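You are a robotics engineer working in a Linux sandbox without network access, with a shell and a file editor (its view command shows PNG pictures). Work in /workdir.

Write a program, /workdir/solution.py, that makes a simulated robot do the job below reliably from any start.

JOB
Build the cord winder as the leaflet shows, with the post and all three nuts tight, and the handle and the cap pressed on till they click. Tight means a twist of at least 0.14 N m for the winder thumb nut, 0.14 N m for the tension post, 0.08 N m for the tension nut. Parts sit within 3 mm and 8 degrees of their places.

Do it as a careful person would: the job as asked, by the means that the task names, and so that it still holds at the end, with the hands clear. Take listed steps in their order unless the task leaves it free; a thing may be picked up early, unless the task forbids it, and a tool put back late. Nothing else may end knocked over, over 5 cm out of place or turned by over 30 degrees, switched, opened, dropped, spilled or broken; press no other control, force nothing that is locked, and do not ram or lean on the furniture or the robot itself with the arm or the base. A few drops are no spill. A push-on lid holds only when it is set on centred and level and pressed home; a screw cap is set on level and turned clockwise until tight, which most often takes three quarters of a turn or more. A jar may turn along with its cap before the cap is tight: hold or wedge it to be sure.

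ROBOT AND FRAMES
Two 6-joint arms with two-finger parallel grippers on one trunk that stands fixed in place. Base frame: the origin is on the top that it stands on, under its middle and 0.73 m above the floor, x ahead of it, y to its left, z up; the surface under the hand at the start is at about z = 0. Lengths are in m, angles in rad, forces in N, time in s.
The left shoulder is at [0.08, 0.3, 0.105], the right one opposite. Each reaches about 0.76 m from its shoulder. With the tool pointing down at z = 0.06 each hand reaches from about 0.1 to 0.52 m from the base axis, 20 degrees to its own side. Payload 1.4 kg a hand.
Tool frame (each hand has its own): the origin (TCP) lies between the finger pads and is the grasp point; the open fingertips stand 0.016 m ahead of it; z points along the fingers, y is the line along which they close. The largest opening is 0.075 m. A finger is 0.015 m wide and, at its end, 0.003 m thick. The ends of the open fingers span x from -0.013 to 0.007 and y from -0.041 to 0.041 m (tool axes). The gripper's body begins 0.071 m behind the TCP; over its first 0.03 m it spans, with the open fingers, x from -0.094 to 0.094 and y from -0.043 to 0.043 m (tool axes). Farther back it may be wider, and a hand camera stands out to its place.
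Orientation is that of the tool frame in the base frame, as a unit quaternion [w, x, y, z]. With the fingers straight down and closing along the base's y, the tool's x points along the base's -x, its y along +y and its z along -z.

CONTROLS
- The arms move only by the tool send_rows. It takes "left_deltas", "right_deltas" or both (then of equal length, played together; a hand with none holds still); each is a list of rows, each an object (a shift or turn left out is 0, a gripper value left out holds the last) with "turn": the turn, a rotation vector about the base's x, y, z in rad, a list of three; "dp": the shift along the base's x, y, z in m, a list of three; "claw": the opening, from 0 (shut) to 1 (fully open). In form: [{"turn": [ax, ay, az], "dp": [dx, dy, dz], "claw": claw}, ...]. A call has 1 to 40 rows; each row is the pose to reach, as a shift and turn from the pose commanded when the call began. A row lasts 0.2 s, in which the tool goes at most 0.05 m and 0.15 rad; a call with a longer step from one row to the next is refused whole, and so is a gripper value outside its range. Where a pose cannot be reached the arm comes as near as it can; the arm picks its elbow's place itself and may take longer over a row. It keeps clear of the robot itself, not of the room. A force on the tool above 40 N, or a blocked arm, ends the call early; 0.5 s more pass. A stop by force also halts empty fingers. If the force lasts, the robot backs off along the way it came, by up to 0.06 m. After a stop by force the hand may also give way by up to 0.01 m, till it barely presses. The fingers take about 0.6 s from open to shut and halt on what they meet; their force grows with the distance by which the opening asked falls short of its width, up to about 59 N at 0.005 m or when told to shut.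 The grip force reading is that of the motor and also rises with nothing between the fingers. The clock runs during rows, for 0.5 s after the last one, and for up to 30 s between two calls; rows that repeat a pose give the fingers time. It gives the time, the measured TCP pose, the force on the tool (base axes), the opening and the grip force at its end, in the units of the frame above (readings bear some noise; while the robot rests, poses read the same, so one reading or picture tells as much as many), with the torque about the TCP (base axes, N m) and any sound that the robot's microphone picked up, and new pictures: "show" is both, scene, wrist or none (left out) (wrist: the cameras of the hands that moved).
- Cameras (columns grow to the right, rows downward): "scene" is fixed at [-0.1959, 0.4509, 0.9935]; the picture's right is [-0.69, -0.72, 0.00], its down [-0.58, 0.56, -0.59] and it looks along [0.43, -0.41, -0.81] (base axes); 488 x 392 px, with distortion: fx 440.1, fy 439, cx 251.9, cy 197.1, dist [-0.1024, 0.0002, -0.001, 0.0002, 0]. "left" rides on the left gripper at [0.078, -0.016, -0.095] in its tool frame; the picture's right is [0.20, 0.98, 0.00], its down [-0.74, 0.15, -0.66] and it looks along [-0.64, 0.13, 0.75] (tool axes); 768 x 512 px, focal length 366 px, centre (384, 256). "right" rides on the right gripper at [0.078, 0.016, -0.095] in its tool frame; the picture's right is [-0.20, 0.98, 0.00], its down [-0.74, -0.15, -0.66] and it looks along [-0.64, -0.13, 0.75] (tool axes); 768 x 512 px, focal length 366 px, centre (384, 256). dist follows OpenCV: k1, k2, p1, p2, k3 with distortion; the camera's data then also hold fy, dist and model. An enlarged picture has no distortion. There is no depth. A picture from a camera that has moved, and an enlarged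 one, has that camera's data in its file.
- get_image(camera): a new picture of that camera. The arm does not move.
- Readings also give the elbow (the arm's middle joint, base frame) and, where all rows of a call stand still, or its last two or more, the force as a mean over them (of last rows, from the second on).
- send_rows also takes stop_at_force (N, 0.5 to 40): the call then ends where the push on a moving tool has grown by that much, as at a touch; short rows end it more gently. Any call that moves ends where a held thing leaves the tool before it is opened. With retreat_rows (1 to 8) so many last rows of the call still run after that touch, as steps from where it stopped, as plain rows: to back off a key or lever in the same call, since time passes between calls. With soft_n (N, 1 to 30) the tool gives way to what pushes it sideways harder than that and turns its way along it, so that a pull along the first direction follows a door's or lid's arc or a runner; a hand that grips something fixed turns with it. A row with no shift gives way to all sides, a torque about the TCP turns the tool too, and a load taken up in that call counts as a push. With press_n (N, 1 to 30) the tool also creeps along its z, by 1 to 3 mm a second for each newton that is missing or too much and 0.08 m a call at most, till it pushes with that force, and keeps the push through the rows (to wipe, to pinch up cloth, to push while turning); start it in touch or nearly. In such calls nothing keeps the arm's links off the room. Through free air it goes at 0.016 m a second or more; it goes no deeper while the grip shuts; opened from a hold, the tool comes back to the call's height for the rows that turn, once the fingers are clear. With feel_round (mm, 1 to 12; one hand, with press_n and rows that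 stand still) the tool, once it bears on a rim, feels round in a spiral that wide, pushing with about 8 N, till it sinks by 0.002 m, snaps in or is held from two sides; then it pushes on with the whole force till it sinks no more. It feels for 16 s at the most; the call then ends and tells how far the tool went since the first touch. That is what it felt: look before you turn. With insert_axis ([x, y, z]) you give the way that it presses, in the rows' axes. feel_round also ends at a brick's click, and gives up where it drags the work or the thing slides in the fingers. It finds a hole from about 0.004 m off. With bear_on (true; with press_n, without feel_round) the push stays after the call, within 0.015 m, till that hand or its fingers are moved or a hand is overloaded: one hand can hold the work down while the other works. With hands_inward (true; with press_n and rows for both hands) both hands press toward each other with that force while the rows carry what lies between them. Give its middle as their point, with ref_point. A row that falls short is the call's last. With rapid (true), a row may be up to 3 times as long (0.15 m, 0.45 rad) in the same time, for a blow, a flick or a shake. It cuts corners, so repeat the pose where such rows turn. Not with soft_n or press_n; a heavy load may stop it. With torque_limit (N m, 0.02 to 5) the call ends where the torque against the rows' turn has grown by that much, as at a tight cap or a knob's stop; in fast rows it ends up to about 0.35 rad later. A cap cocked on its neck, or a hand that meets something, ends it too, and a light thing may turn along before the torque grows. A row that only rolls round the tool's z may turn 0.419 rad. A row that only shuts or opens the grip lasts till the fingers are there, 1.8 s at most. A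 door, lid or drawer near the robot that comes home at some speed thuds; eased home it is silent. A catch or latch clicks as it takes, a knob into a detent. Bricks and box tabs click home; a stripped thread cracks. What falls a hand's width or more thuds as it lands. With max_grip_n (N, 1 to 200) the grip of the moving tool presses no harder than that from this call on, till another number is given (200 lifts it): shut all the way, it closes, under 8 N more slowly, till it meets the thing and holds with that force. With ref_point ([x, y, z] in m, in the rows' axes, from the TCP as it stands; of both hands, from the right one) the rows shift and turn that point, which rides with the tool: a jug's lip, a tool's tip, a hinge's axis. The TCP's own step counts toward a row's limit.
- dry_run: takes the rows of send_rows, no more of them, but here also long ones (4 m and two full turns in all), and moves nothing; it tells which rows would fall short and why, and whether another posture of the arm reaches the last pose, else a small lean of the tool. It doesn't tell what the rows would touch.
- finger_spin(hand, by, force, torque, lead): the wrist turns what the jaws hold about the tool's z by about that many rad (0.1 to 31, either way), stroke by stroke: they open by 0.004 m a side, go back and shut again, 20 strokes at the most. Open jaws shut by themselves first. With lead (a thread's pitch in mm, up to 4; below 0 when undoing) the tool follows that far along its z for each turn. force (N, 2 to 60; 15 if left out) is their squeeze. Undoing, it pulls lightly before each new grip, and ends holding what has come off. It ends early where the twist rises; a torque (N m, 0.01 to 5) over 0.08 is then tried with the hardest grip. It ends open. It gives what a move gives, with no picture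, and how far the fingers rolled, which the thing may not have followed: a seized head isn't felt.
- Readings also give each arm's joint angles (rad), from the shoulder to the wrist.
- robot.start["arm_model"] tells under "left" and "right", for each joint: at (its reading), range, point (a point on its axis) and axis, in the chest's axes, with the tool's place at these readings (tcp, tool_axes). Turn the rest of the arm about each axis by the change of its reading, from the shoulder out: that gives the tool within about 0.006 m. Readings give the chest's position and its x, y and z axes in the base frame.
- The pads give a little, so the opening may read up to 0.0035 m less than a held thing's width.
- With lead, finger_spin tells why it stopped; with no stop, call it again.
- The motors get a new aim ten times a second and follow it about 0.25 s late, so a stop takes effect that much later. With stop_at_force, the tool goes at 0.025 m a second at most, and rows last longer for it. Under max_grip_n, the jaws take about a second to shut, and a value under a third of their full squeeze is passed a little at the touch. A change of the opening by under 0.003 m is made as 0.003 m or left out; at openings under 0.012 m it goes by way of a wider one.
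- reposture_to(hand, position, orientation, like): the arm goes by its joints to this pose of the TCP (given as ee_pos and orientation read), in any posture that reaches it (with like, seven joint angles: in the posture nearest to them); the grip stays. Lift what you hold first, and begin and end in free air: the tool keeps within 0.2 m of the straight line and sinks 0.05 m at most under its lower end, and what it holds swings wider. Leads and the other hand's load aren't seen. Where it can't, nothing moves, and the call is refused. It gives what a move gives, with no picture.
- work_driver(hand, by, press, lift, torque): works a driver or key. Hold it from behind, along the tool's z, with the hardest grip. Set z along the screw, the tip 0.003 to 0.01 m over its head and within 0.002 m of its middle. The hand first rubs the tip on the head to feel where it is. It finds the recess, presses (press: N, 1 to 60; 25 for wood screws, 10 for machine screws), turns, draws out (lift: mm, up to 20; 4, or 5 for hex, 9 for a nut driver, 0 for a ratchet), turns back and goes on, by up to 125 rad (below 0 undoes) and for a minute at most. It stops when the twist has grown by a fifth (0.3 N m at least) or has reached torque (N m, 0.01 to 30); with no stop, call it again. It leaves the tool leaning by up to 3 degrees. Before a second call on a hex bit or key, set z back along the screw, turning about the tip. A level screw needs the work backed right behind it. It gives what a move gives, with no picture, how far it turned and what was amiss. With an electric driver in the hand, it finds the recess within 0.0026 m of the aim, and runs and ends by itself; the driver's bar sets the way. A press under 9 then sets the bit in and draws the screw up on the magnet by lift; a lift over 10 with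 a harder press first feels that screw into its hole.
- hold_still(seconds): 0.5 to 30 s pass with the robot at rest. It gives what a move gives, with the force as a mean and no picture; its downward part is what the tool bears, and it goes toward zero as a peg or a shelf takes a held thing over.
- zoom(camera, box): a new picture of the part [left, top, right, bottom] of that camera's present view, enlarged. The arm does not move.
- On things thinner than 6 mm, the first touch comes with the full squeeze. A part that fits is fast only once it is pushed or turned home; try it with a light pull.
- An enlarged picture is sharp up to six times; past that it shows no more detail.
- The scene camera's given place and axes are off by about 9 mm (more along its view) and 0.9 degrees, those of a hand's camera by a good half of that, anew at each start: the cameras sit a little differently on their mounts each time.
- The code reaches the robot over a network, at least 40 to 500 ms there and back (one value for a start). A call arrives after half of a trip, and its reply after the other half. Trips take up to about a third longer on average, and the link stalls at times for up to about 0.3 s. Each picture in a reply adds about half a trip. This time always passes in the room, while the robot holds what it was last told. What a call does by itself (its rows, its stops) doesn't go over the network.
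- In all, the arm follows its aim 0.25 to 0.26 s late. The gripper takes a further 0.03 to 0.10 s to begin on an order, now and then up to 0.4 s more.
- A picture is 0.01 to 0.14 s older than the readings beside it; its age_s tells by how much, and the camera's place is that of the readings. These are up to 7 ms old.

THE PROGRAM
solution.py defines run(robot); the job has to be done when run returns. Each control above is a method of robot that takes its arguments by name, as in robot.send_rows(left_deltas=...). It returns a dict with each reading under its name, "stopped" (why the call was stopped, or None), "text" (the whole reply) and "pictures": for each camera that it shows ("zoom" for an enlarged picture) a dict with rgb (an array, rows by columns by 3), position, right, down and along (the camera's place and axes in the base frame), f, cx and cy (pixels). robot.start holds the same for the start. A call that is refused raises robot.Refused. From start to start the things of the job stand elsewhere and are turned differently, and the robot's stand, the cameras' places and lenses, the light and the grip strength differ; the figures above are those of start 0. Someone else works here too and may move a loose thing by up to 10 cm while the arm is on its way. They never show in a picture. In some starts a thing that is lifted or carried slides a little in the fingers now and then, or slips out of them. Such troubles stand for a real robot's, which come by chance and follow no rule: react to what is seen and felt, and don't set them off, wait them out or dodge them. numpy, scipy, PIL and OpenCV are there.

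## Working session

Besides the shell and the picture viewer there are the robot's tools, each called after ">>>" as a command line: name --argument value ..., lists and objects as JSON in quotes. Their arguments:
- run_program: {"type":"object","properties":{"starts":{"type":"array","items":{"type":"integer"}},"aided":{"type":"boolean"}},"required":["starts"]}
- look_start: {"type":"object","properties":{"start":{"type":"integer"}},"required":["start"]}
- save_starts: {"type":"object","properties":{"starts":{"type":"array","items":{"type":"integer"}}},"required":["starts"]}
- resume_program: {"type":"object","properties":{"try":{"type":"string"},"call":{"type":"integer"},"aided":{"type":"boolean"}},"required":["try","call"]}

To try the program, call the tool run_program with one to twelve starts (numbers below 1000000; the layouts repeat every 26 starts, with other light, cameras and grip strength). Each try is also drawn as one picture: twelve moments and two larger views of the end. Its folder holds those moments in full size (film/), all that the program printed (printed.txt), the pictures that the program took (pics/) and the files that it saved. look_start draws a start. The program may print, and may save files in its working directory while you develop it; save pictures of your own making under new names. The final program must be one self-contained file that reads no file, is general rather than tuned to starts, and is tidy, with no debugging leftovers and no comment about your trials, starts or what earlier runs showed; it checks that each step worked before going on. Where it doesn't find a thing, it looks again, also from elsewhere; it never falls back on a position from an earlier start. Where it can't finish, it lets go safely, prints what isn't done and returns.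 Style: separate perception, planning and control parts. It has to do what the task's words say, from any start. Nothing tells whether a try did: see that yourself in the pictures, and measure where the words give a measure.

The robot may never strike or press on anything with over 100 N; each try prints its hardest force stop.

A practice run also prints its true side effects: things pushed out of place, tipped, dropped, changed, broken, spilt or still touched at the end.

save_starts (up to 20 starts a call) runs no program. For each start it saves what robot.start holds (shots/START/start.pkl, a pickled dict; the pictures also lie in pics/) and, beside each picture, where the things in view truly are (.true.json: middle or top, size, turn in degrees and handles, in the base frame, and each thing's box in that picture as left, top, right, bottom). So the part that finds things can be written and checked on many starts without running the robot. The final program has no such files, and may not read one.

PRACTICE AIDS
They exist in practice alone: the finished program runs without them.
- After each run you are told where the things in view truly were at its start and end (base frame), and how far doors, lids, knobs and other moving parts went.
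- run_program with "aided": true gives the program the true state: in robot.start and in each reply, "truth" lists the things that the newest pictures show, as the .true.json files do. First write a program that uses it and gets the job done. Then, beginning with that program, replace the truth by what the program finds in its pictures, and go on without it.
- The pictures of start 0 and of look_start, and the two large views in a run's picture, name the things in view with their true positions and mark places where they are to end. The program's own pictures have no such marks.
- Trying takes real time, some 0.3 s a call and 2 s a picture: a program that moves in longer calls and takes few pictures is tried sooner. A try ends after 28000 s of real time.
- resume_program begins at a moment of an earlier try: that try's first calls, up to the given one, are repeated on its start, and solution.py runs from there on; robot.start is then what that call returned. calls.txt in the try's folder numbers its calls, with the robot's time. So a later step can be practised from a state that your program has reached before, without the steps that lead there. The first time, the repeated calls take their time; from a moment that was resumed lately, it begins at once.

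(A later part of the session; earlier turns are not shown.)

```bash
cd /workdir && ls -la . src exp tools && wc -l src/*.py exp/*.py tools/*.py
```

```text
.:
total 56
drwxr-xr-x 10 agent agent  4096 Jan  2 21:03 .
drwxr-xr-x 22 root  root   4096 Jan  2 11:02 ..
drwxr-xr-x  2 agent agent  4096 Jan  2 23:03 exp
drwxr-xr-x  2 agent agent  4096 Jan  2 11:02 pics
drwxr-xr-x 29 agent agent  4096 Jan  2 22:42 runs
drwxr-xr-x 15 agent agent  4096 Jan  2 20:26 shots
-rw-r--r--  1 agent agent 10186 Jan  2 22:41 solution.py
drwxr-xr-x  2 agent agent  4096 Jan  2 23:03 src
drwxr-xr-x  3 agent agent  4096 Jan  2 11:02 start0
drwxr-xr-x  3 agent agent  4096 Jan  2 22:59 tools
drwxr-xr-x  2 agent agent  4096 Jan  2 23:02 v

exp:
total 56
drwxr-xr-x  2 agent agent 4096 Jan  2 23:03 .
drwxr-xr-x 10 agent agent 4096 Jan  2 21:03 ..
-rw-r--r--  1 agent agent 1899 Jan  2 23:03 common.py
-rw-r--r--  1 agent agent  781 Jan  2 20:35 e2.py
-rw-r--r--  1 agent agent 3672 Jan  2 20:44 e3.py
-rw-r--r--  1 agent agent  858 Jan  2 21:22 e4.py
-rw-r--r--  1 agent agent 2535 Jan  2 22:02 e5.py
-rw-r--r--  1 agent agent  892 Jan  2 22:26 e6.py
-rw-r--r--  1 agent agent 8246 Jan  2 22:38 e7.py
-rw-r--r--  1 agent agent 7612 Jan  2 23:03 e8.py
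-rw-r--r--  1 agent agent 1337 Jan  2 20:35 raw.py

src:
total 144
drwxr-xr-x  2 agent agent  4096 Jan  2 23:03 .
drwxr-xr-x 10 agent agent  4096 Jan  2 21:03 ..
-rw-r--r--  1 agent agent  8884 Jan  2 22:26 a_geometry.py
-rw-r--r--  1 agent agent  8490 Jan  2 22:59 b_mesh.py
-rw-r--r--  1 agent agent 10229 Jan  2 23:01 c_models.py
-rw-r--r--  1 agent agent 10042 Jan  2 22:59 d_picture.py
-rw-r--r--  1 agent agent 10382 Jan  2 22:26 e_calibration.py
-rw-r--r--  1 agent agent 18014 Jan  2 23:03 f_finding.py
-rw-r--r--  1 agent agent 17122 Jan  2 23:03 g_planning.py
-rw-r--r--  1 agent agent  8349 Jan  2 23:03 h_control.py
-rw-r--r--  1 agent agent  5505 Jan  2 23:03 i_rig.py
-rw-r--r--  1 agent agent  5630 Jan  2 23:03 j_skills.py
-rw-r--r--  1 agent agent  7474 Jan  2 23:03 k_job.py

tools:
total 160
drwxr-xr-x  3 agent agent 4096 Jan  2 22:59 .
drwxr-xr-x 10 agent agent 4096 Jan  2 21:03 ..
drwxr-xr-x  2 agent agent 4096 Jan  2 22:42 __pycache__
-rw-r--r--  1 agent agent 1221 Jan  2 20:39 an2.py
-rw-r--r--  1 agent agent 1095 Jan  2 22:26 an5.py
-rw-r--r--  1 agent agent 2174 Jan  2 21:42 board0.py
-rw-r--r--  1 agent agent 3147 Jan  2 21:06 calib0.py
-rw-r--r--  1 agent agent  494 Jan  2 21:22 chk4.py
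-rw-r--r--  1 agent agent 1074 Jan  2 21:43 crops.py
-rw-r--r--  1 agent agent 1099 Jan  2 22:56 data.py
-rw-r--r--  1 agent agent 2397 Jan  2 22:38 dev.py
-rw-r--r--  1 agent agent 3225 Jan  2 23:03 fake.py
-rw-r--r--  1 agent agent 2624 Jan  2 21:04 fingers0.py
-rw-r--r--  1 agent agent 2777 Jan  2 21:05 fingers1.py
-rw-r--r--  1 agent agent 1322 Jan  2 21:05 fingers2.py
-rw-r--r--  1 agent agent  206 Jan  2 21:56 hdr.py
-rw-r--r--  1 agent agent  827 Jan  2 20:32 kin0.py
-rw-r--r--  1 agent agent  863 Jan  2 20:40 mont.py
-rw-r--r--  1 agent agent 2654 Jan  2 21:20 parts0.py
-rw-r--r--  1 agent agent 5269 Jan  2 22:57 parts1.py
-rw-r--r--  1 agent agent 2537 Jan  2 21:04 pfit.py
-rw-r--r--  1 agent agent 1807 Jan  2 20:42 plate0.py
-rw-r--r--  1 agent agent  969 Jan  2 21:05 plate1.py
-rw-r--r--  1 agent agent  764 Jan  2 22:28 plot.py
-rw-r--r--  1 agent agent 4263 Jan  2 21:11 shapes.py
-rw-r--r--  1 agent agent  628 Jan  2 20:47 sheets.py
-rw-r--r--  1 agent agent  484 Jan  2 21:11 stiff.py
-rw-r--r--  1 agent agent 1726 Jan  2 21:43 surv.py
-rw-r--r--  1 agent agent  686 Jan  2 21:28 t1.py
-rw-r--r--  1 agent agent  837 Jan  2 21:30 t2.py
-rw-r--r--  1 agent agent  779 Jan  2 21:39 t3.py
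-rw-r--r--  1 agent agent 1490 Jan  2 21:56 t4.py
-rw-r--r--  1 agent agent  502 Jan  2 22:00 t5.py
-rw-r--r--  1 agent agent  559 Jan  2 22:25 t6.py
-rw-r--r--  1 agent agent 1152 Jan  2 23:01 t7.py
-rwxr-xr-x  1 agent agent  180 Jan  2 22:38 useexp.sh
-rw-r--r--  1 agent agent 2153 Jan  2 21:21 views0.py
-rw-r--r--  1 agent agent 1511 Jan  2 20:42 viz.py
   246 src/a_geometry.py
   167 src/b_mesh.py
   175 src/c_models.py
   194 src/d_picture.py
   199 src/e_calibration.py
   321 src/f_finding.py
   337 src/g_planning.py
   165 src/h_control.py
   114 src/i_rig.py
   122 src/j_skills.py
   136 src/k_job.py
    27 exp/common.py
    18 exp/e2.py
    52 exp/e3.py
    15 exp/e4.py
    36 exp/e5.py
    15 exp/e6.py
   101 exp/e7.py
    99 exp/e8.py
    25 exp/raw.py
    23 tools/an2.py
    14 tools/an5.py
    27 tools/board0.py
    47 tools/calib0.py
     6 tools/chk4.py
    17 tools/crops.py
    17 tools/data.py
    50 tools/dev.py
    48 tools/fake.py
    36 tools/fingers0.py
    37 tools/fingers1.py
    17 tools/fingers2.py
     5 tools/hdr.py
    18 tools/kin0.py
    19 tools/mont.py
    29 tools/parts0.py
    44 tools/parts1.py
    41 tools/pfit.py
    22 tools/plate0.py
    14 tools/plate1.py
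    11 tools/plot.py
    49 tools/shapes.py
    13 tools/sheets.py
     4 tools/stiff.py
    22 tools/surv.py
    10 tools/t1.py
    12 tools/t2.py
    13 tools/t3.py
    19 tools/t4.py
     6 tools/t5.py
    10 tools/t6.py
    14 tools/t7.py
    36 tools/views0.py
    30 tools/viz.py
  3344 total
## Context 3
Memory: keep <300 MB per run (OOM kills runs: "simulator could not run this start"). Stick-slip: ~2.5 mrad rms per try; kp ~[100,120,100,10,10,10]; vertical ~0.6-0.9 N/mm.
```

```bash
cd /workdir && cat src/a_geometry.py src/b_mesh.py src/c_models.py
```

```text
import copy
import functools
import numpy as np
import cv2
from scipy import ndimage
from scipy.spatial import ConvexHull
from scipy.spatial.transform import Rotation

cv2.setNumThreads(1)

# ======================================================================================
# Geometry and kinematics
# ======================================================================================

MM = 0.001
DEG = np.pi / 180
EX, EY, EZ = np.eye(3)


def unit(v):
    v = np.asarray(v, float)
    return v / np.maximum(np.linalg.norm(v, axis=-1, keepdims=True), 1e-12)


def rot(vector):
    return cv2.Rodrigues(np.asarray(vector, float))[0]


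def rotvec(matrix):
    return Rotation.from_matrix(matrix).as_rotvec()


def pose(position=(0, 0, 0), rotation=None):
    T = np.eye(4)
    T[:3, 3] = position
    if rotation is not None:
        T[:3, :3] = rotation
    return T


def inv(T):
    back = np.array(T)
    back[..., :3, :3] = T[..., :3, :3].swapaxes(-1, -2)
    back[..., :3, 3:] = -back[..., :3, :3] @ T[..., :3, 3:]
    return back


def apply(T, points):
    return np.asarray(points, float) @ T[:3, :3].T + T[:3, 3]


def apply_each(poses, points):
    """The points as placed by each of several poses."""
    return points @ poses[..., :3, :3].swapaxes(-1, -2) + poses[..., None, :3, 3]


def twist(axis, point=(0, 0, 0)):
    K = np.zeros((4, 4))
    K[:3, :3] = np.cross(np.eye(3), axis)
    K[:3, 3] = np.cross(point, axis)
    return K


def hinged(K, angles):
    """The poses that turn by the angles about the axis of a twist."""
    angles = np.asarray(angles, float)[..., None, None]
    return np.eye(4) + np.sin(angles) * K + (1 - np.cos(angles)) * (K @ K)


def shifted(T, shift):
    T = np.array(T)
    T[..., :3, 3] += shift
    return T


def turned(T, vector, about=None):
    """T turned by a rotation vector (outer axes) about a point, by default its own origin."""
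    about = T[:3, 3] if about is None else np.asarray(about, float)
    R = rot(vector)
    return pose(about + R @ (T[:3, 3] - about), R @ T[:3, :3])


def nudged(T, step):
    """T after a step of six numbers: a shift and a turn about its own origin, in outer axes."""
    return pose(T[:3, 3] + step[:3], rot(step[3:]) @ T[:3, :3])


def difference(T, reference):
    """The step of six numbers that takes reference to T."""
    return np.r_[T[:3, 3] - reference[:3, 3], rotvec(T[:3, :3] @ reference[:3, :3].T)]


def swing_between(a, b):
    """The shortest rotation vector that takes direction a to direction b."""
    axis = np.cross(a, b)
    size = np.linalg.norm(axis)
    if size < 1e-9:
        return np.zeros(3) if np.dot(a, b) > 0 else np.pi * unit(np.cross(a, [0.3, 0.5, 0.8]))
    return axis / size * np.arctan2(size, np.dot(a, b))


def angle_between(a, b):
    return np.arctan2(np.linalg.norm(np.cross(a, b)), np.dot(a, b))


def wrap(angle, period=2 * np.pi):
    return (angle + period / 2) % period - period / 2


def heading(angle):
    return np.array([np.cos(angle), np.sin(angle), 0.0])


def azimuth(v):
    return np.arctan2(v[..., 1], v[..., 0])


def lattice(*axes):
    return np.stack(np.meshgrid(*axes, indexing="ij"), -1).reshape(-1, len(axes))


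def tilt_of(T):
    """The angle between a frame's z and the vertical."""
    return np.arccos(np.clip(T[..., 2, 2], -1, 1))


def spun(T, angles):
    """The poses of T turned about the vertical through its origin."""
    return hinged(twist(EZ, T[:3, 3]), angles) @ T


def full_circle(count):
    return np.arange(count) * 2 * np.pi / count


def upright(x, y, z=0.0, yaw=0.0):
    return pose([x, y, z], rot(yaw * EZ))


def spread_of(shift, turn):
    """The covariance of a step of six numbers, from the standard deviations of its shift and turn."""
    return np.diag(np.r_[np.broadcast_to(shift, 3), np.broadcast_to(turn, 3)] ** 2.0)


def in_axes(R, spread):
    """A covariance of steps, given in a frame with rotation R, in the outer axes."""
    both = np.kron(np.eye(2), R)
    return both @ spread @ both.T


def carry(offset):
    """The matrix that gives the step of a point at an offset from the step of the origin."""
    matrix = np.eye(6)
    matrix[:3, 3:] = np.cross(offset, np.eye(3))
    return matrix


class Grid:
    """Square cells over the robot's surroundings; rows run along x and columns along y."""

    def __init__(self, pitch):
        self.pitch, self.corner = pitch, np.array([-0.4, -1.05])
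        self.shape = (round(1.35 / pitch), round(2.1 / pitch))
        self.x, self.y = (self.corner[:, None, None] + np.indices(self.shape) * pitch).astype(np.float32)

    def index(self, points):
        cells = np.round((np.asarray(points)[..., :2] - self.corner) / self.pitch).astype(int)
        return np.clip(cells[..., 0], 0, self.shape[0] - 1), np.clip(cells[..., 1], 0, self.shape[1] - 1)

    def polygon(self, points):
        """Points in the form that OpenCV draws."""
        return np.round((np.asarray(points)[..., 1::-1] - self.corner[::-1]) / self.pitch).astype(np.int32)

    def distance_to(self, point):
        return np.hypot(self.x - point[0], self.y - point[1])


class Kinematics:
    """One arm as the robot reads it. Joints: yaw, shoulder, elbow, pitch, swing, roll; all zero with the tool down."""

    AXES = np.array([EZ, EY, EY, EY, EX, EZ])
    POINTS = np.array([[0, 0, 0], [0.02, 0, 0], [0.02, 0, 0.264], [0.265, 0, 0.324],
                       [0.265, 0, 0.25], [0.265, 0, 0.25]])
    TWISTS = np.array([twist(axis, point) for axis, point in zip(AXES, POINTS)])
    TOOL = pose([0.221, 0, 0.0837], np.diag([-1.0, 1.0, -1.0]))
    ZERO = np.array([0, 0, 1, 1, 1, 0]) * np.pi / 2
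    REAL_JOINTS = [0, 1, 3, 4, 5, 6]

    def __init__(self, side, start):
        model = start["arm_model"][side]
        self.side, self.mirror = side, 1 if side == "left" else -1
        self.signs = np.array([-self.mirror, 1, 1, 1, self.mirror, self.mirror])
        self.origin = np.array([*model["point"][0][:2], start["chest position"][2]])
        limits = (np.array(model["range"])[self.REAL_JOINTS].T - self.ZERO) * self.signs
        self.lower, self.upper = limits.min(0), limits.max(0)

    def from_reply(self, reply):
        """The joint angles that agree best with the rounded angles and tool pose in a reply."""
        q = (np.array(reply[self.side + "_joint angles"])[self.REAL_JOINTS] - self.ZERO) * self.signs
        w, x, y, z = reply[self.side + "_orientation"]
        read = pose(reply[self.side + "_ee_pos"], Rotation.from_quat([x, y, z, w]).as_matrix())
        weights = np.repeat([6.0, 0.7], 3)
        J = self.jacobian(q) * weights[:, None]
        return q + np.linalg.solve(J.T @ J + np.eye(6), J.T @ (difference(read, self.forward(q)) * weights))

    def links(self, q):
        """How each link has moved from where it is at zero angles."""
        moves = hinged(self.TWISTS, q)
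        moves[..., 0, :3, 3] += self.origin
        for i in range(1, 6):
            moves[..., i, :, :] = moves[..., i - 1, :, :] @ moves[..., i, :, :]
        return moves

    def forward(self, q):
        return self.links(q)[..., 5, :, :] @ self.TOOL

    def jacobian(self, q, point=None):
        """The step of a point that rides with the tool, by default the TCP, for a step of each joint."""
        links = self.links(q)
        point = (links[5] @ self.TOOL)[:3, 3] if point is None else point
        axes = np.einsum("nij,nj->ni", links[:, :3, :3], self.AXES)
        pivots = np.einsum("nij,nj->ni", links[:, :3, :3], self.POINTS) + links[:, :3, 3]
        return np.vstack([np.cross(axes, point - pivots).T, axes.T])

    def inverse(self, T):
        """The elbow-up joint angles for tool poses, not a number where too far; limits are not checked."""
        moved = T @ inv(self.TOOL)
        wrist = moved[..., :3, :3] @ self.POINTS[4] + moved[..., :3, 3] - self.origin
        yaw = azimuth(wrist)
        R = hinged(self.TWISTS[0], -yaw) @ moved
        lean = np.arctan2(R[..., 0, 2], R[..., 2, 2])
        swing = -np.arcsin(np.clip(R[..., 1, 2], -1, 1))
        roll = np.arctan2(R[..., 1, 0], R[..., 1, 1])
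        upper, fore, hand = np.diff(self.POINTS[1:5], axis=0)
        x = np.hypot(wrist[..., 0], wrist[..., 1]) - self.POINTS[1, 0] - hand[2] * np.sin(lean)
        z = wrist[..., 2] - hand[2] * np.cos(lean)
        a, b = np.linalg.norm(upper), np.linalg.norm(fore)
        cosine = (x * x + z * z - a * a - b * b) / (2 * a * b)
        bend = np.arccos(np.where(np.abs(cosine) < 0.97, cosine, np.nan))
        shoulder = np.arctan2(x, z) - np.arctan2(b * np.sin(bend), a + b * cosine)
        elbow = bend - np.arctan2(fore[0], fore[2])
        return np.stack([yaw, shoulder, elbow, lean - shoulder - elbow, swing, roll], -1)

    def margin(self, q):
        """How far the nearest joint is from its end."""
        return np.nan_to_num(np.minimum(q - self.lower, self.upper - q).min(-1), nan=-1.0)


# ======================================================================================
# Shapes
# ======================================================================================

def ring(radius, z, count, centre=(0, 0)):
    """A loop of points in mm; radius is a number or one number for each point."""
    angles = full_circle(count)
    return np.c_[centre[0] + radius * np.cos(angles), centre[1] + radius * np.sin(angles), np.full(count, z)]


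def lathe(profile, count=32, centre=(0, 0)):
    """A solid of revolution. Its (radius, z) profile runs outward along the bottom, up, and back in."""
    evened = 2 / (1 + np.cos(np.pi / count)) if count > 6 else 1
    return np.array([ring(np.asarray(r) * evened, z, count, centre) for r, z in profile])


def cylinder(radius, bottom, top, count=24, centre=(0, 0)):
    return lathe([(0, bottom), (radius, bottom), (radius, top), (0, top)], count, centre)


def prism(outline, bottom, top):
    """A star-shaped, anticlockwise outline drawn out along z."""
    outline = np.asarray(outline, float)
    middle = np.tile(outline.mean(0), (len(outline), 1))
    levels = [(middle, bottom), (outline, bottom), (outline, top), (middle, top)]
    return np.array([np.c_[xy, np.full(len(xy), z)] for xy, z in levels])


def rounded_box(x0, x1, y0, y1, radius=0.0):
    steps = np.linspace(0, np.pi / 2, 5 if radius else 1)
    corners = [(x1 - radius, y1 - radius), (x0 + radius, y1 - radius),
               (x0 + radius, y0 + radius), (x1 - radius, y0 + radius)]
    return np.array([(x + radius * np.cos(a + k * np.pi / 2), y + radius * np.sin(a + k * np.pi / 2))
                     for k, (x, y) in enumerate(corners) for a in steps])


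def box(x0, x1, y0, y1, bottom, top):
    return prism(rounded_box(x0, x1, y0, y1), bottom, top)


def tube(inner, outer, bottom, top, count=32):
    return lathe([(inner, bottom), (outer, bottom), (outer, top), (inner, top)], count)


def stadium(start, centre, radius):
    """A bar along x with one round end."""
    angles = np.linspace(-np.pi / 2, np.pi / 2, 9)
    return np.vstack([np.c_[centre + radius * np.cos(angles), radius * np.sin(angles)], [[start, radius], [start, -radius]]])


def on_end(loops):
    """A solid with its x and z exchanged."""
    return loops[:, ::-1, ::-1]


def hexagon(across_flats, count=36):
    """The radii of a hexagon that has a corner on x."""
    return across_flats / 2 / np.cos(wrap(full_circle(count) + np.pi / 6, np.pi / 3))


def blocks_of(loops):
    """Upright boxes with rounded corners that hold a solid, each as its middle, half sizes and corner radius."""
    level = np.ptp(loops[..., 2], axis=1).max() < 1e-6
    slabs = [loops[i:i + 2] for i in range(len(loops) - 1) if loops[i + 1, 0, 2] > loops[i, 0, 2]] if level else [loops]
    for slab in slabs:
        low, high = slab.min((0, 1)), slab.max((0, 1))
        middle, half = (low + high) / 2, (high - low) / 2
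        is_round = np.linalg.norm(slab[..., :2] - middle[:2], axis=-1).max() < 1.05 * half[:2].max()
        yield np.r_[middle, half, half[:2].min() if is_round else 0] * MM


def gear_outline(teeth, pitch_radius):
    """Teeth given by their half widths at three radii, the first tooth along x."""
    flank = np.array([(pitch_radius + rise, half) for rise, half in TOOTH])
    tooth = np.vstack([flank * [1, -1], flank[::-1]])
    return np.vstack([tooth @ rot(EZ * k * 2 * np.pi / teeth)[:2, :2].T for k in range(teeth)])


class Mesh:
    """Solids, each a stack of loops in mm, with the edges that can show in a picture."""

    def __init__(self, *solids, crease=38 * DEG):
        self.solids = solids
        vertices, quads, edges, sides, used = [], [], [], [], 0
        for loops in solids:
            here = used + np.arange(loops.shape[0] * loops.shape[1]).reshape(loops.shape[:2])
            beside, above = np.roll(here, -1, 1), np.roll(here, -1, 0)
            quads.append(np.stack([here, beside, np.roll(beside, -1, 0), above], -1).reshape(-1, 4))
            edges += [np.stack([here, beside], -1), np.stack([above, here], -1)]
            sides += [np.stack([here, np.roll(here, 1, 0)], -1), np.stack([here, np.roll(here, 1, 1)], -1)]
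            vertices.append(loops.reshape(-1, 3) * MM)
            used += here.size
        self.vertices, self.quads = np.vstack(vertices), np.vstack(quads)
        corners = self.vertices[self.quads]
        areas = np.cross(corners[:, 2] - corners[:, 0], corners[:, 3] - corners[:, 1])
        self.normals, self.middles = unit(areas), corners.mean(1)
        self.areas = np.linalg.norm(areas, axis=1) / 2
        edges, sides = (np.vstack([a.reshape(-1, 2) for a in group]) for group in (edges, sides))
        real = (self.areas[sides] > 1e-11).all(1)
        self.edges, self.sides = edges[real], sides[real]
        self.sharp = np.einsum("ij,ij->i", *self.normals[self.sides.T]) < np.cos(crease)
        self.centre = (self.vertices.min(0) + self.vertices.max(0)) / 2
        self.size = np.linalg.norm(self.vertices - self.centre, axis=1).max()
        self.blocks = [block for loops in solids for block in blocks_of(loops)]

    def distance(self, points):
        """Roughly how far points are from the mesh, below zero inside; bores count as filled."""
        nearest = np.inf
        for block in self.blocks:
            x, y, z = (np.abs(points - block[:3]) - block[3:6] + [block[6], block[6], 0]).T
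            side = np.hypot(np.maximum(x, 0), np.maximum(y, 0)) + np.minimum(np.maximum(x, y), 0) - block[6]
            outside = np.hypot(np.maximum(side, 0), np.maximum(z, 0))
            nearest = np.minimum(nearest, outside + np.minimum(np.maximum(side, z), 0))
        return nearest

    def centre_of_mass(self):
        volumes = self.areas * np.einsum("ij,ij->i", self.normals, self.middles)
        return 0.75 * volumes @ self.middles / volumes.sum()

    def resting_normals(self):
        """The outward normals of the faces of the convex hull on which the mesh can lie, the lowest way first."""
        faces, centre = ConvexHull(self.vertices).equations, self.centre_of_mass()
        heights = -(faces[:, :3] @ centre + faces[:, 3])
        feet = centre + heights[:, None] * faces[:, :3]
        stable = (feet @ faces[:, :3].T + faces[:, 3]).max(1) < 0.1 * MM
        return faces[stable, :3][np.argsort(heights[stable])]

    def facing(self, eye):
        return (np.einsum("ij,ij->i", self.normals, eye - self.middles) > 0) & (self.areas > 1e-11)

    def reach_of_rays(self, eye, points):
        """How far along each ray from the eye to a point the mesh is met, as a share of the way."""
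        rays = points - eye
        share = np.full(len(points), np.inf)
        near = np.linalg.norm(np.cross(unit(rays), self.centre - eye), axis=1) < self.size
        if near.any():
            quads = self.quads[self.facing(eye)]
            a, b, c = (self.vertices[np.vstack([quads[:, :3], quads[:, [0, 2, 3]]])] - eye).transpose(1, 0, 2)
            volume = np.einsum("ij,ij->i", a, np.cross(b, c))
            solid = np.abs(volume) > 1e-13
            weights = [(rays[near] @ (np.cross(p, q)[solid] / volume[solid, None]).T)
                       for p, q in ((b, c), (c, a), (a, b))]
            inside = (weights[0] >= 0) & (weights[1] >= 0) & (weights[2] >= 0)
            share[near] = 1 / np.maximum((sum(weights) * inside).max(1, initial=0), 1e-9)
        return share

    def hides(self, eye, points, slack=0.6 * MM):
        return self.reach_of_rays(eye, points) < 1 - slack / np.linalg.norm(points - eye, axis=1)

    def edge_points(self, eye, count):
        """Evenly spread points on the creases and contours that face the eye.

        Gives the points, the edges' directions (the front face lies to their left), and the angle between points."""
        front = self.facing(eye)[self.sides]
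        contour = front[:, 0] != front[:, 1]
        chosen = np.flatnonzero(contour | (self.sharp & front[:, 0]))
        ends = np.where(front[chosen, :1], self.edges[chosen], self.edges[chosen, ::-1])
        a, b = self.vertices[ends.T]
        lengths = np.linalg.norm(unit(b - eye) - unit(a - eye), axis=1)
        total = np.cumsum(lengths)
        marks = (np.arange(count) + 0.5) * total[-1] / count
        index = np.searchsorted(total, marks)
        along = 1 - (total[index] - marks) / lengths[index]
        self.last_samples = ends[index], along
        return a[index] + (b - a)[index] * along[:, None], unit(b - a)[index], total[-1] / count


# ======================================================================================
# Models of the hand, the fixtures and the parts (lengths in mm, measured from pictures)
# ======================================================================================

TOOTH = [(-3.5, 2.4), (0.0, 1.9), (2.4, 0.68)]
FULL_OPENING = 75 * MM
FINGER_TIP = np.array([[6.5, 0, 16], [-5.7, 0, 16]]) * MM
FINGER_SKEW = rot(np.array([0.38, -0.35, 0.29]) * DEG)


def mirrored(solids, side):
    return [(loops * [1, -1, 1])[:, ::-1] for loops in solids] if side == "left" else solids


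def finger_solids(gap):
    """The right hand's fingers in its tool frame, each from its sections as (z, outer y)."""
    solids = []
    for sign, sections in ((1, [(-61.4, 24.7), (-53.5, 24.8), (-11.1, 7.5), (16, 3.0)]),
                           (-1, [(-61.4, 23.4), (-47.4, 23.1), (-10.4, 7.8), (16, 3.1)])):
        loops = []
        for z, outer in sections:
            inner, back = np.interp(z, [-61.4, 16], [4.2, 0]), np.interp(z, [-61.4, 16], [-78.2, -6.3])
            loops.append([(6.3, inner, z), (6.3, outer, z), (back, outer, z), (back, inner, z)])
        loops = np.array(loops) + [0, gap / MM / 2, 0]
        caps = np.repeat(loops[[0, -1]].mean(1, keepdims=True), 4, 1)
        loops = np.concatenate([caps[:1], loops, caps[1:]])
        solids.append((loops if sign > 0 else (loops * [1, -1, 1])[:, ::-1]) @ FINGER_SKEW.T)
    return solids


@functools.lru_cache(32)
def hand_meshes(gap, side):
    """The fingers and the palm."""
    half = gap / MM / 2
    palm = [box(-87, 8, -half - 26, -half + 37, -75, -59), box(-87, -3, -48, 48, -100, -64)]
    return Mesh(*mirrored(finger_solids(gap), side)), Mesh(*mirrored(palm, side))


def hand_spheres(gap):
    """Spheres (x, y, z, radius) that fill the hand, with a margin that grows away from the fingertips."""
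    spheres = []
    for z in (14.5, 11.5, 7.5, 2, -5, -13, -22, -32, -43, -54):
        inner, back = np.interp(z, [-61.4, 16], [4.2, 0]), np.interp(z, [-61.4, 16], [-77.5, -5.6])
        radius = (np.interp(z, [-50, -11, 16], [24.5, 7.8, 3.0]) - inner) / 2
        first, last = back + 1.2 * radius, 6.5 - radius
        spheres += [(x, sign * (gap / MM / 2 + inner + radius), z, radius + 0.04 * (14.5 - z)) for sign in (1, -1)
                    for x in np.linspace(first, last, int((last - first) / max(1.4 * radius, 4)) + 2)]
    width = max(gap / MM / 2 + 37, 48) - 10
    spheres += [(x, y, -70, 14) for x, y in lattice(np.linspace(-80, 0, 6), np.linspace(-width, width, 7))]
    spheres += [(x, y, -95, 26) for x, y in lattice([-72, -44, -14], [-30, 0, 30])]
    spheres += [(x, y, -102, 22) for x, y in lattice([30, 60, 88], [-14, 14])]
    spheres += [(-44, 0, z, 38) for z in (-125, -166)]
    return np.array(spheres) * MM


# Spheres that fill the upper arm, the forearm and the wrist at zero angles, by the number of their link.
ARM_SPHERES = {1: np.array([(20, 0, z, 50) for z in (130, 200, 264)]) * MM,
               2: np.array([(x, 0, 324, 45) for x in (60, 120, 190, 265)]) * MM,
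               3: np.array([(x, 0, 250, 38) for x in (305, 335)]) * MM}
FOLDED_ARM = Mesh(cylinder(60, 0, 400), box(-160, 245, -70, 70, 140, 520))
SHOULDER = Mesh(box(-60, 25, -105, 105, 0, 6), cylinder(48, 0, 140))
POLE = Mesh(cylinder(56, 0, 25), cylinder(30, 0, 1000))

PLATE_TOP, WASHER_TOP = 14, 16
CRANK_X, IDLER_X, REEL_X, POST_X, SLOT_X = -101, -40.5, 0, 62.4, 106.5
PLATE_OUTLINE = rounded_box(-158.4, 127, -47.9, 47.9, 10)


def spindle(x, washer, shoulder, tip):
    return [cylinder(washer, PLATE_TOP - 1, WASHER_TOP, 24, (x, 0)),
            lathe([(0, 15), (5, 15), (5, shoulder), (3, shoulder + 0.5), (3, tip), (0, tip)], 16, (x, 0))]


PLATE = Mesh(prism(PLATE_OUTLINE, 0, PLATE_TOP),
             cylinder(3.3, 13, 14.02, 16, (POST_X, 0)),
             box(SLOT_X - 2.95, SLOT_X + 2.95, -6.45, 6.45, 13, 14.02),
             *[cylinder(4.8, 13, 18.4, 16, (x, y)) for x in (-147, 115.6) for y in (-36.1, 36.1)],
             *spindle(CRANK_X, 15, 55, 64), *spindle(IDLER_X, 10, 35, 42.4), *spindle(REEL_X, 9, 87, 96.4))

BOARD_TOP, BOARD_HOLE = 12, (67.5, 12.8, 22)
BOARD = Mesh(box(-92.3, 92.3, -112.7, 112.7, 0, BOARD_TOP),
             tube(3.4, 11, 11, BOARD_HOLE[2], 24) + [*BOARD_HOLE[:2], 0],
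             lathe([(0, 11), (16, 11), (16, 19.4), (7.5, 19.4), (7.5, 22.3), (0, 22.3)], 24, (-52.4, 75)),
             cylinder(2.5, 11, 21, 16, (65, -45)), box(67, 81, 65, 85, 11, 24.7))

# The leaflet's frame lies in its face; the wall stands behind it.
LEAFLET_FACE = pose(np.array([0, -96.5, 1.5]) * MM, rot(60 * DEG * EX))
LEAFLET = Mesh(box(-211, 211, 0, 301, -3, 0))
BEHIND_LEAFLET = Mesh(box(-215, 215, -90, 100, 0, 12), box(-215, 215, 30, 100, 0, 230), box(-2000, 2000, 150, 500, 0, 1500))
CONE = Mesh(lathe([(0, 0), (47, 0), (44, 70), (37, 145), (17, 145), (15, 165), (0, 165)], 24))


class Kind:
    """A kind of part. Its frame stands on its underside, as it is built in.

    waists: where the fingers may take it, each a radius and the lowest and highest z in mm, the best first.
    sides: for a part that is not round, the azimuths along which the fingers may close, one list for each waist.
    period: the turn after which it looks the same; zero for a round part.
    reversible: it fits either way up. blind: its ends differ mainly by the bore in the lower one."""

    def __init__(self, name, mesh, waists, squeeze=30, sides=None, period=0.0, reversible=False, blind=False):
        self.name, self.mesh, self.squeeze, self.period, self.reversible = name, mesh, squeeze, period, reversible
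        self.waists, self.sides, self.blind = np.array(waists) * MM, sides, blind
        self.height = mesh.vertices[:, 2].max()
        self.flip = turned(np.eye(4), np.pi * EX, [0, 0, self.height / 2])
        self.skin = np.c_[self.spread_points(60), np.zeros(60)]
        self.rests = []
        for normal in [-EZ, *mesh.resting_normals()]:
            if all(self.apart(normal, -rest[2, :3]) > 12 * DEG for rest in self.rests):
                self.rests.append(self.grounded(pose(rotation=rot(swing_between(normal, -EZ))), 0.0))

    def apart(self, a, b):
        """How much two directions in the part's frame differ, given its symmetry."""
        if self.sides:
            return angle_between(a, b)
        a, b = (abs(v[2]) if self.reversible else v[2] for v in (a, b))
        return abs(np.arcsin(np.clip(a, -1, 1)) - np.arcsin(np.clip(b, -1, 1)))

    def spread_points(self, count):
        points = np.vstack([self.mesh.vertices, self.mesh.middles])
        distances, chosen = np.linalg.norm(points - self.mesh.centre, axis=1), []
        for _ in range(count):
            chosen.append(points[distances.argmax()])
            distances = np.minimum(distances, np.linalg.norm(points - chosen[-1], axis=1))
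        return np.array(chosen)

    def bottom(self, T):
        return (self.mesh.vertices @ T[2, :3]).min() + T[2, 3]

    def grounded(self, T, level):
        return shifted(T, (level - self.bottom(T)) * EZ)


def gear(teeth):
    return prism(gear_outline(teeth, 1.25 * teeth - 0.18), 0, 9.4)


def knurled_nut(radius, hub, height):
    return Mesh(lathe([(3.9, 0), (hub, 0), (hub, 4.1), (radius, 4.1), (radius, height), (3.4, height)]))


PIN_X, ARM_TOP = 50, 37.5
PINION = Kind("reel pinion", Mesh(gear(12), cylinder(11.15, 9, 13), lathe([(0, 10), (8.8, 10), (8.8, 18.8), (0, 18.8)], 6),
                                  tube(5.3, 7.55, 10, 69.4, 24)), [(7.55, 50, 70), (7.55, 24, 50)], period=60 * DEG)
IDLER = Kind("idler gear", Mesh(gear(20), tube(5.3, 10.03, 9, 19.4)), [(10, 11, 20), (27.2, 1.5, 9.4)], period=18 * DEG)
CRANK = Kind("crank wheel", Mesh(gear(28), tube(5.3, 12.9, 9, ARM_TOP), prism(stadium(7, PIN_X, 9), 29.4, ARM_TOP - 0.01),
                                 lathe([(0, 37), (3.95, 37), (3.95, 59.5), (3, 61.8), (0, 61.8)], 16, (PIN_X, 0))),
             [(12.9, 20, 38)], squeeze=45, sides=[[90, 270]], period=360 * DEG)
HANDLE = Kind("crank handle", Mesh(lathe([(5, 0), (7.9, 0), (9.4, 3), (9.4, 33.3), (7.3, 35.7), (0, 35.7), (0, 25), (4.2, 25)])),
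              [(9.4, 16, 33)], squeeze=45, blind=True)
CAP = Kind("idler cap", Mesh(lathe([(3.6, 0), (8.95, 0), (8.95, 9.9), (7.55, 11.1), (0, 11.1), (0, 8), (3.2, 8)])),
           [(9, 2, 10)], squeeze=45, blind=True)
THUMB_NUT = Kind("thumb nut", knurled_nut(11.6, 7.45, 14), [(11.8, 3, 14)])
DRIVE_FLANGE = Kind("drive flange", Mesh(np.array([ring(r, z, 36) for r, z in [
    (hexagon(17.6), 0), (28.05, 0), (28.05, 5.1), (14.15, 5.1), (14.15, 11.4), (hexagon(17.2), 11.4)]])),
    [(14.1, 6, 11.5), (28, 1.2, 5)], period=60 * DEG)
CORE = Kind("reel core", Mesh(tube(14.5, 17, 0, 43.4)), [(17, 26, 44)], squeeze=8, reversible=True)
TOP_FLANGE = Kind("top flange", Mesh(lathe([(7.95, 0), (14, 0), (14, 6.8), (28.2, 6.8), (28.2, 11.7), (7.95, 11.7)], 40)), [(28, 3, 12)])
POST = Kind("tension post", Mesh(lathe([(0, 0), (2.75, 0), (2.75, 8.1), (8.95, 8.1), (8.95, 36.7), (7.6, 36.7), (7.6, 43.8),
                                        (2.55, 43.8), (2.55, 70), (0, 70)], 24)), [(9, 22, 37)], squeeze=45)
DISC = Kind("tension disc", Mesh(lathe([(3.35, 3.7), (8.9, 3.7), (13.95, 0), (14, 0), (14, 0.9), (9, 4.7), (3.35, 4.7)]), crease=25 * DEG),
            [(14, -4, 4.5)], squeeze=12)
SPRING = Kind("tension spring", Mesh(tube(4.0, 4.7, 0, 13.4, 20)), [(4.6, 4, 14)], squeeze=8, reversible=True)
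TENSION_NUT = Kind("tension nut", knurled_nut(9.65, 6, 13), [(9.8, 3, 13)])
GUIDE = Kind("cord guide", Mesh(on_end(prism(stadium(12, 48.2, 9.05), -3.88, 3.88)),
                                on_end(cylinder(4.95, -4.15, 4.15, 16, (48.9, 0))), box(-2.6, 2.6, -6, 6, 0, 12.5)),
             [(4, 26, 42), (9.05, 30, 48)], sides=[[0, 180], [90, 270]], period=180 * DEG)
KIT = [PINION, IDLER, CRANK, HANDLE, CAP, THUMB_NUT, THUMB_NUT, DRIVE_FLANGE, CORE, TOP_FLANGE, POST, DISC, DISC, SPRING,
       TENSION_NUT, GUIDE]

# Where the board's holders keep parts, in the board's frame.
HOLDERS = [(DISC, pose(np.array([-53, -41, 17.2]) * MM)), (DISC, pose(np.array([12, -41, 21]) * MM) @ DISC.flip),
           (GUIDE, pose(np.array([74, 75, 12.5]) * MM)), (POST, pose(np.array([*BOARD_HOLE[:2], BOARD_HOLE[2] - 8.1]) * MM))]
```

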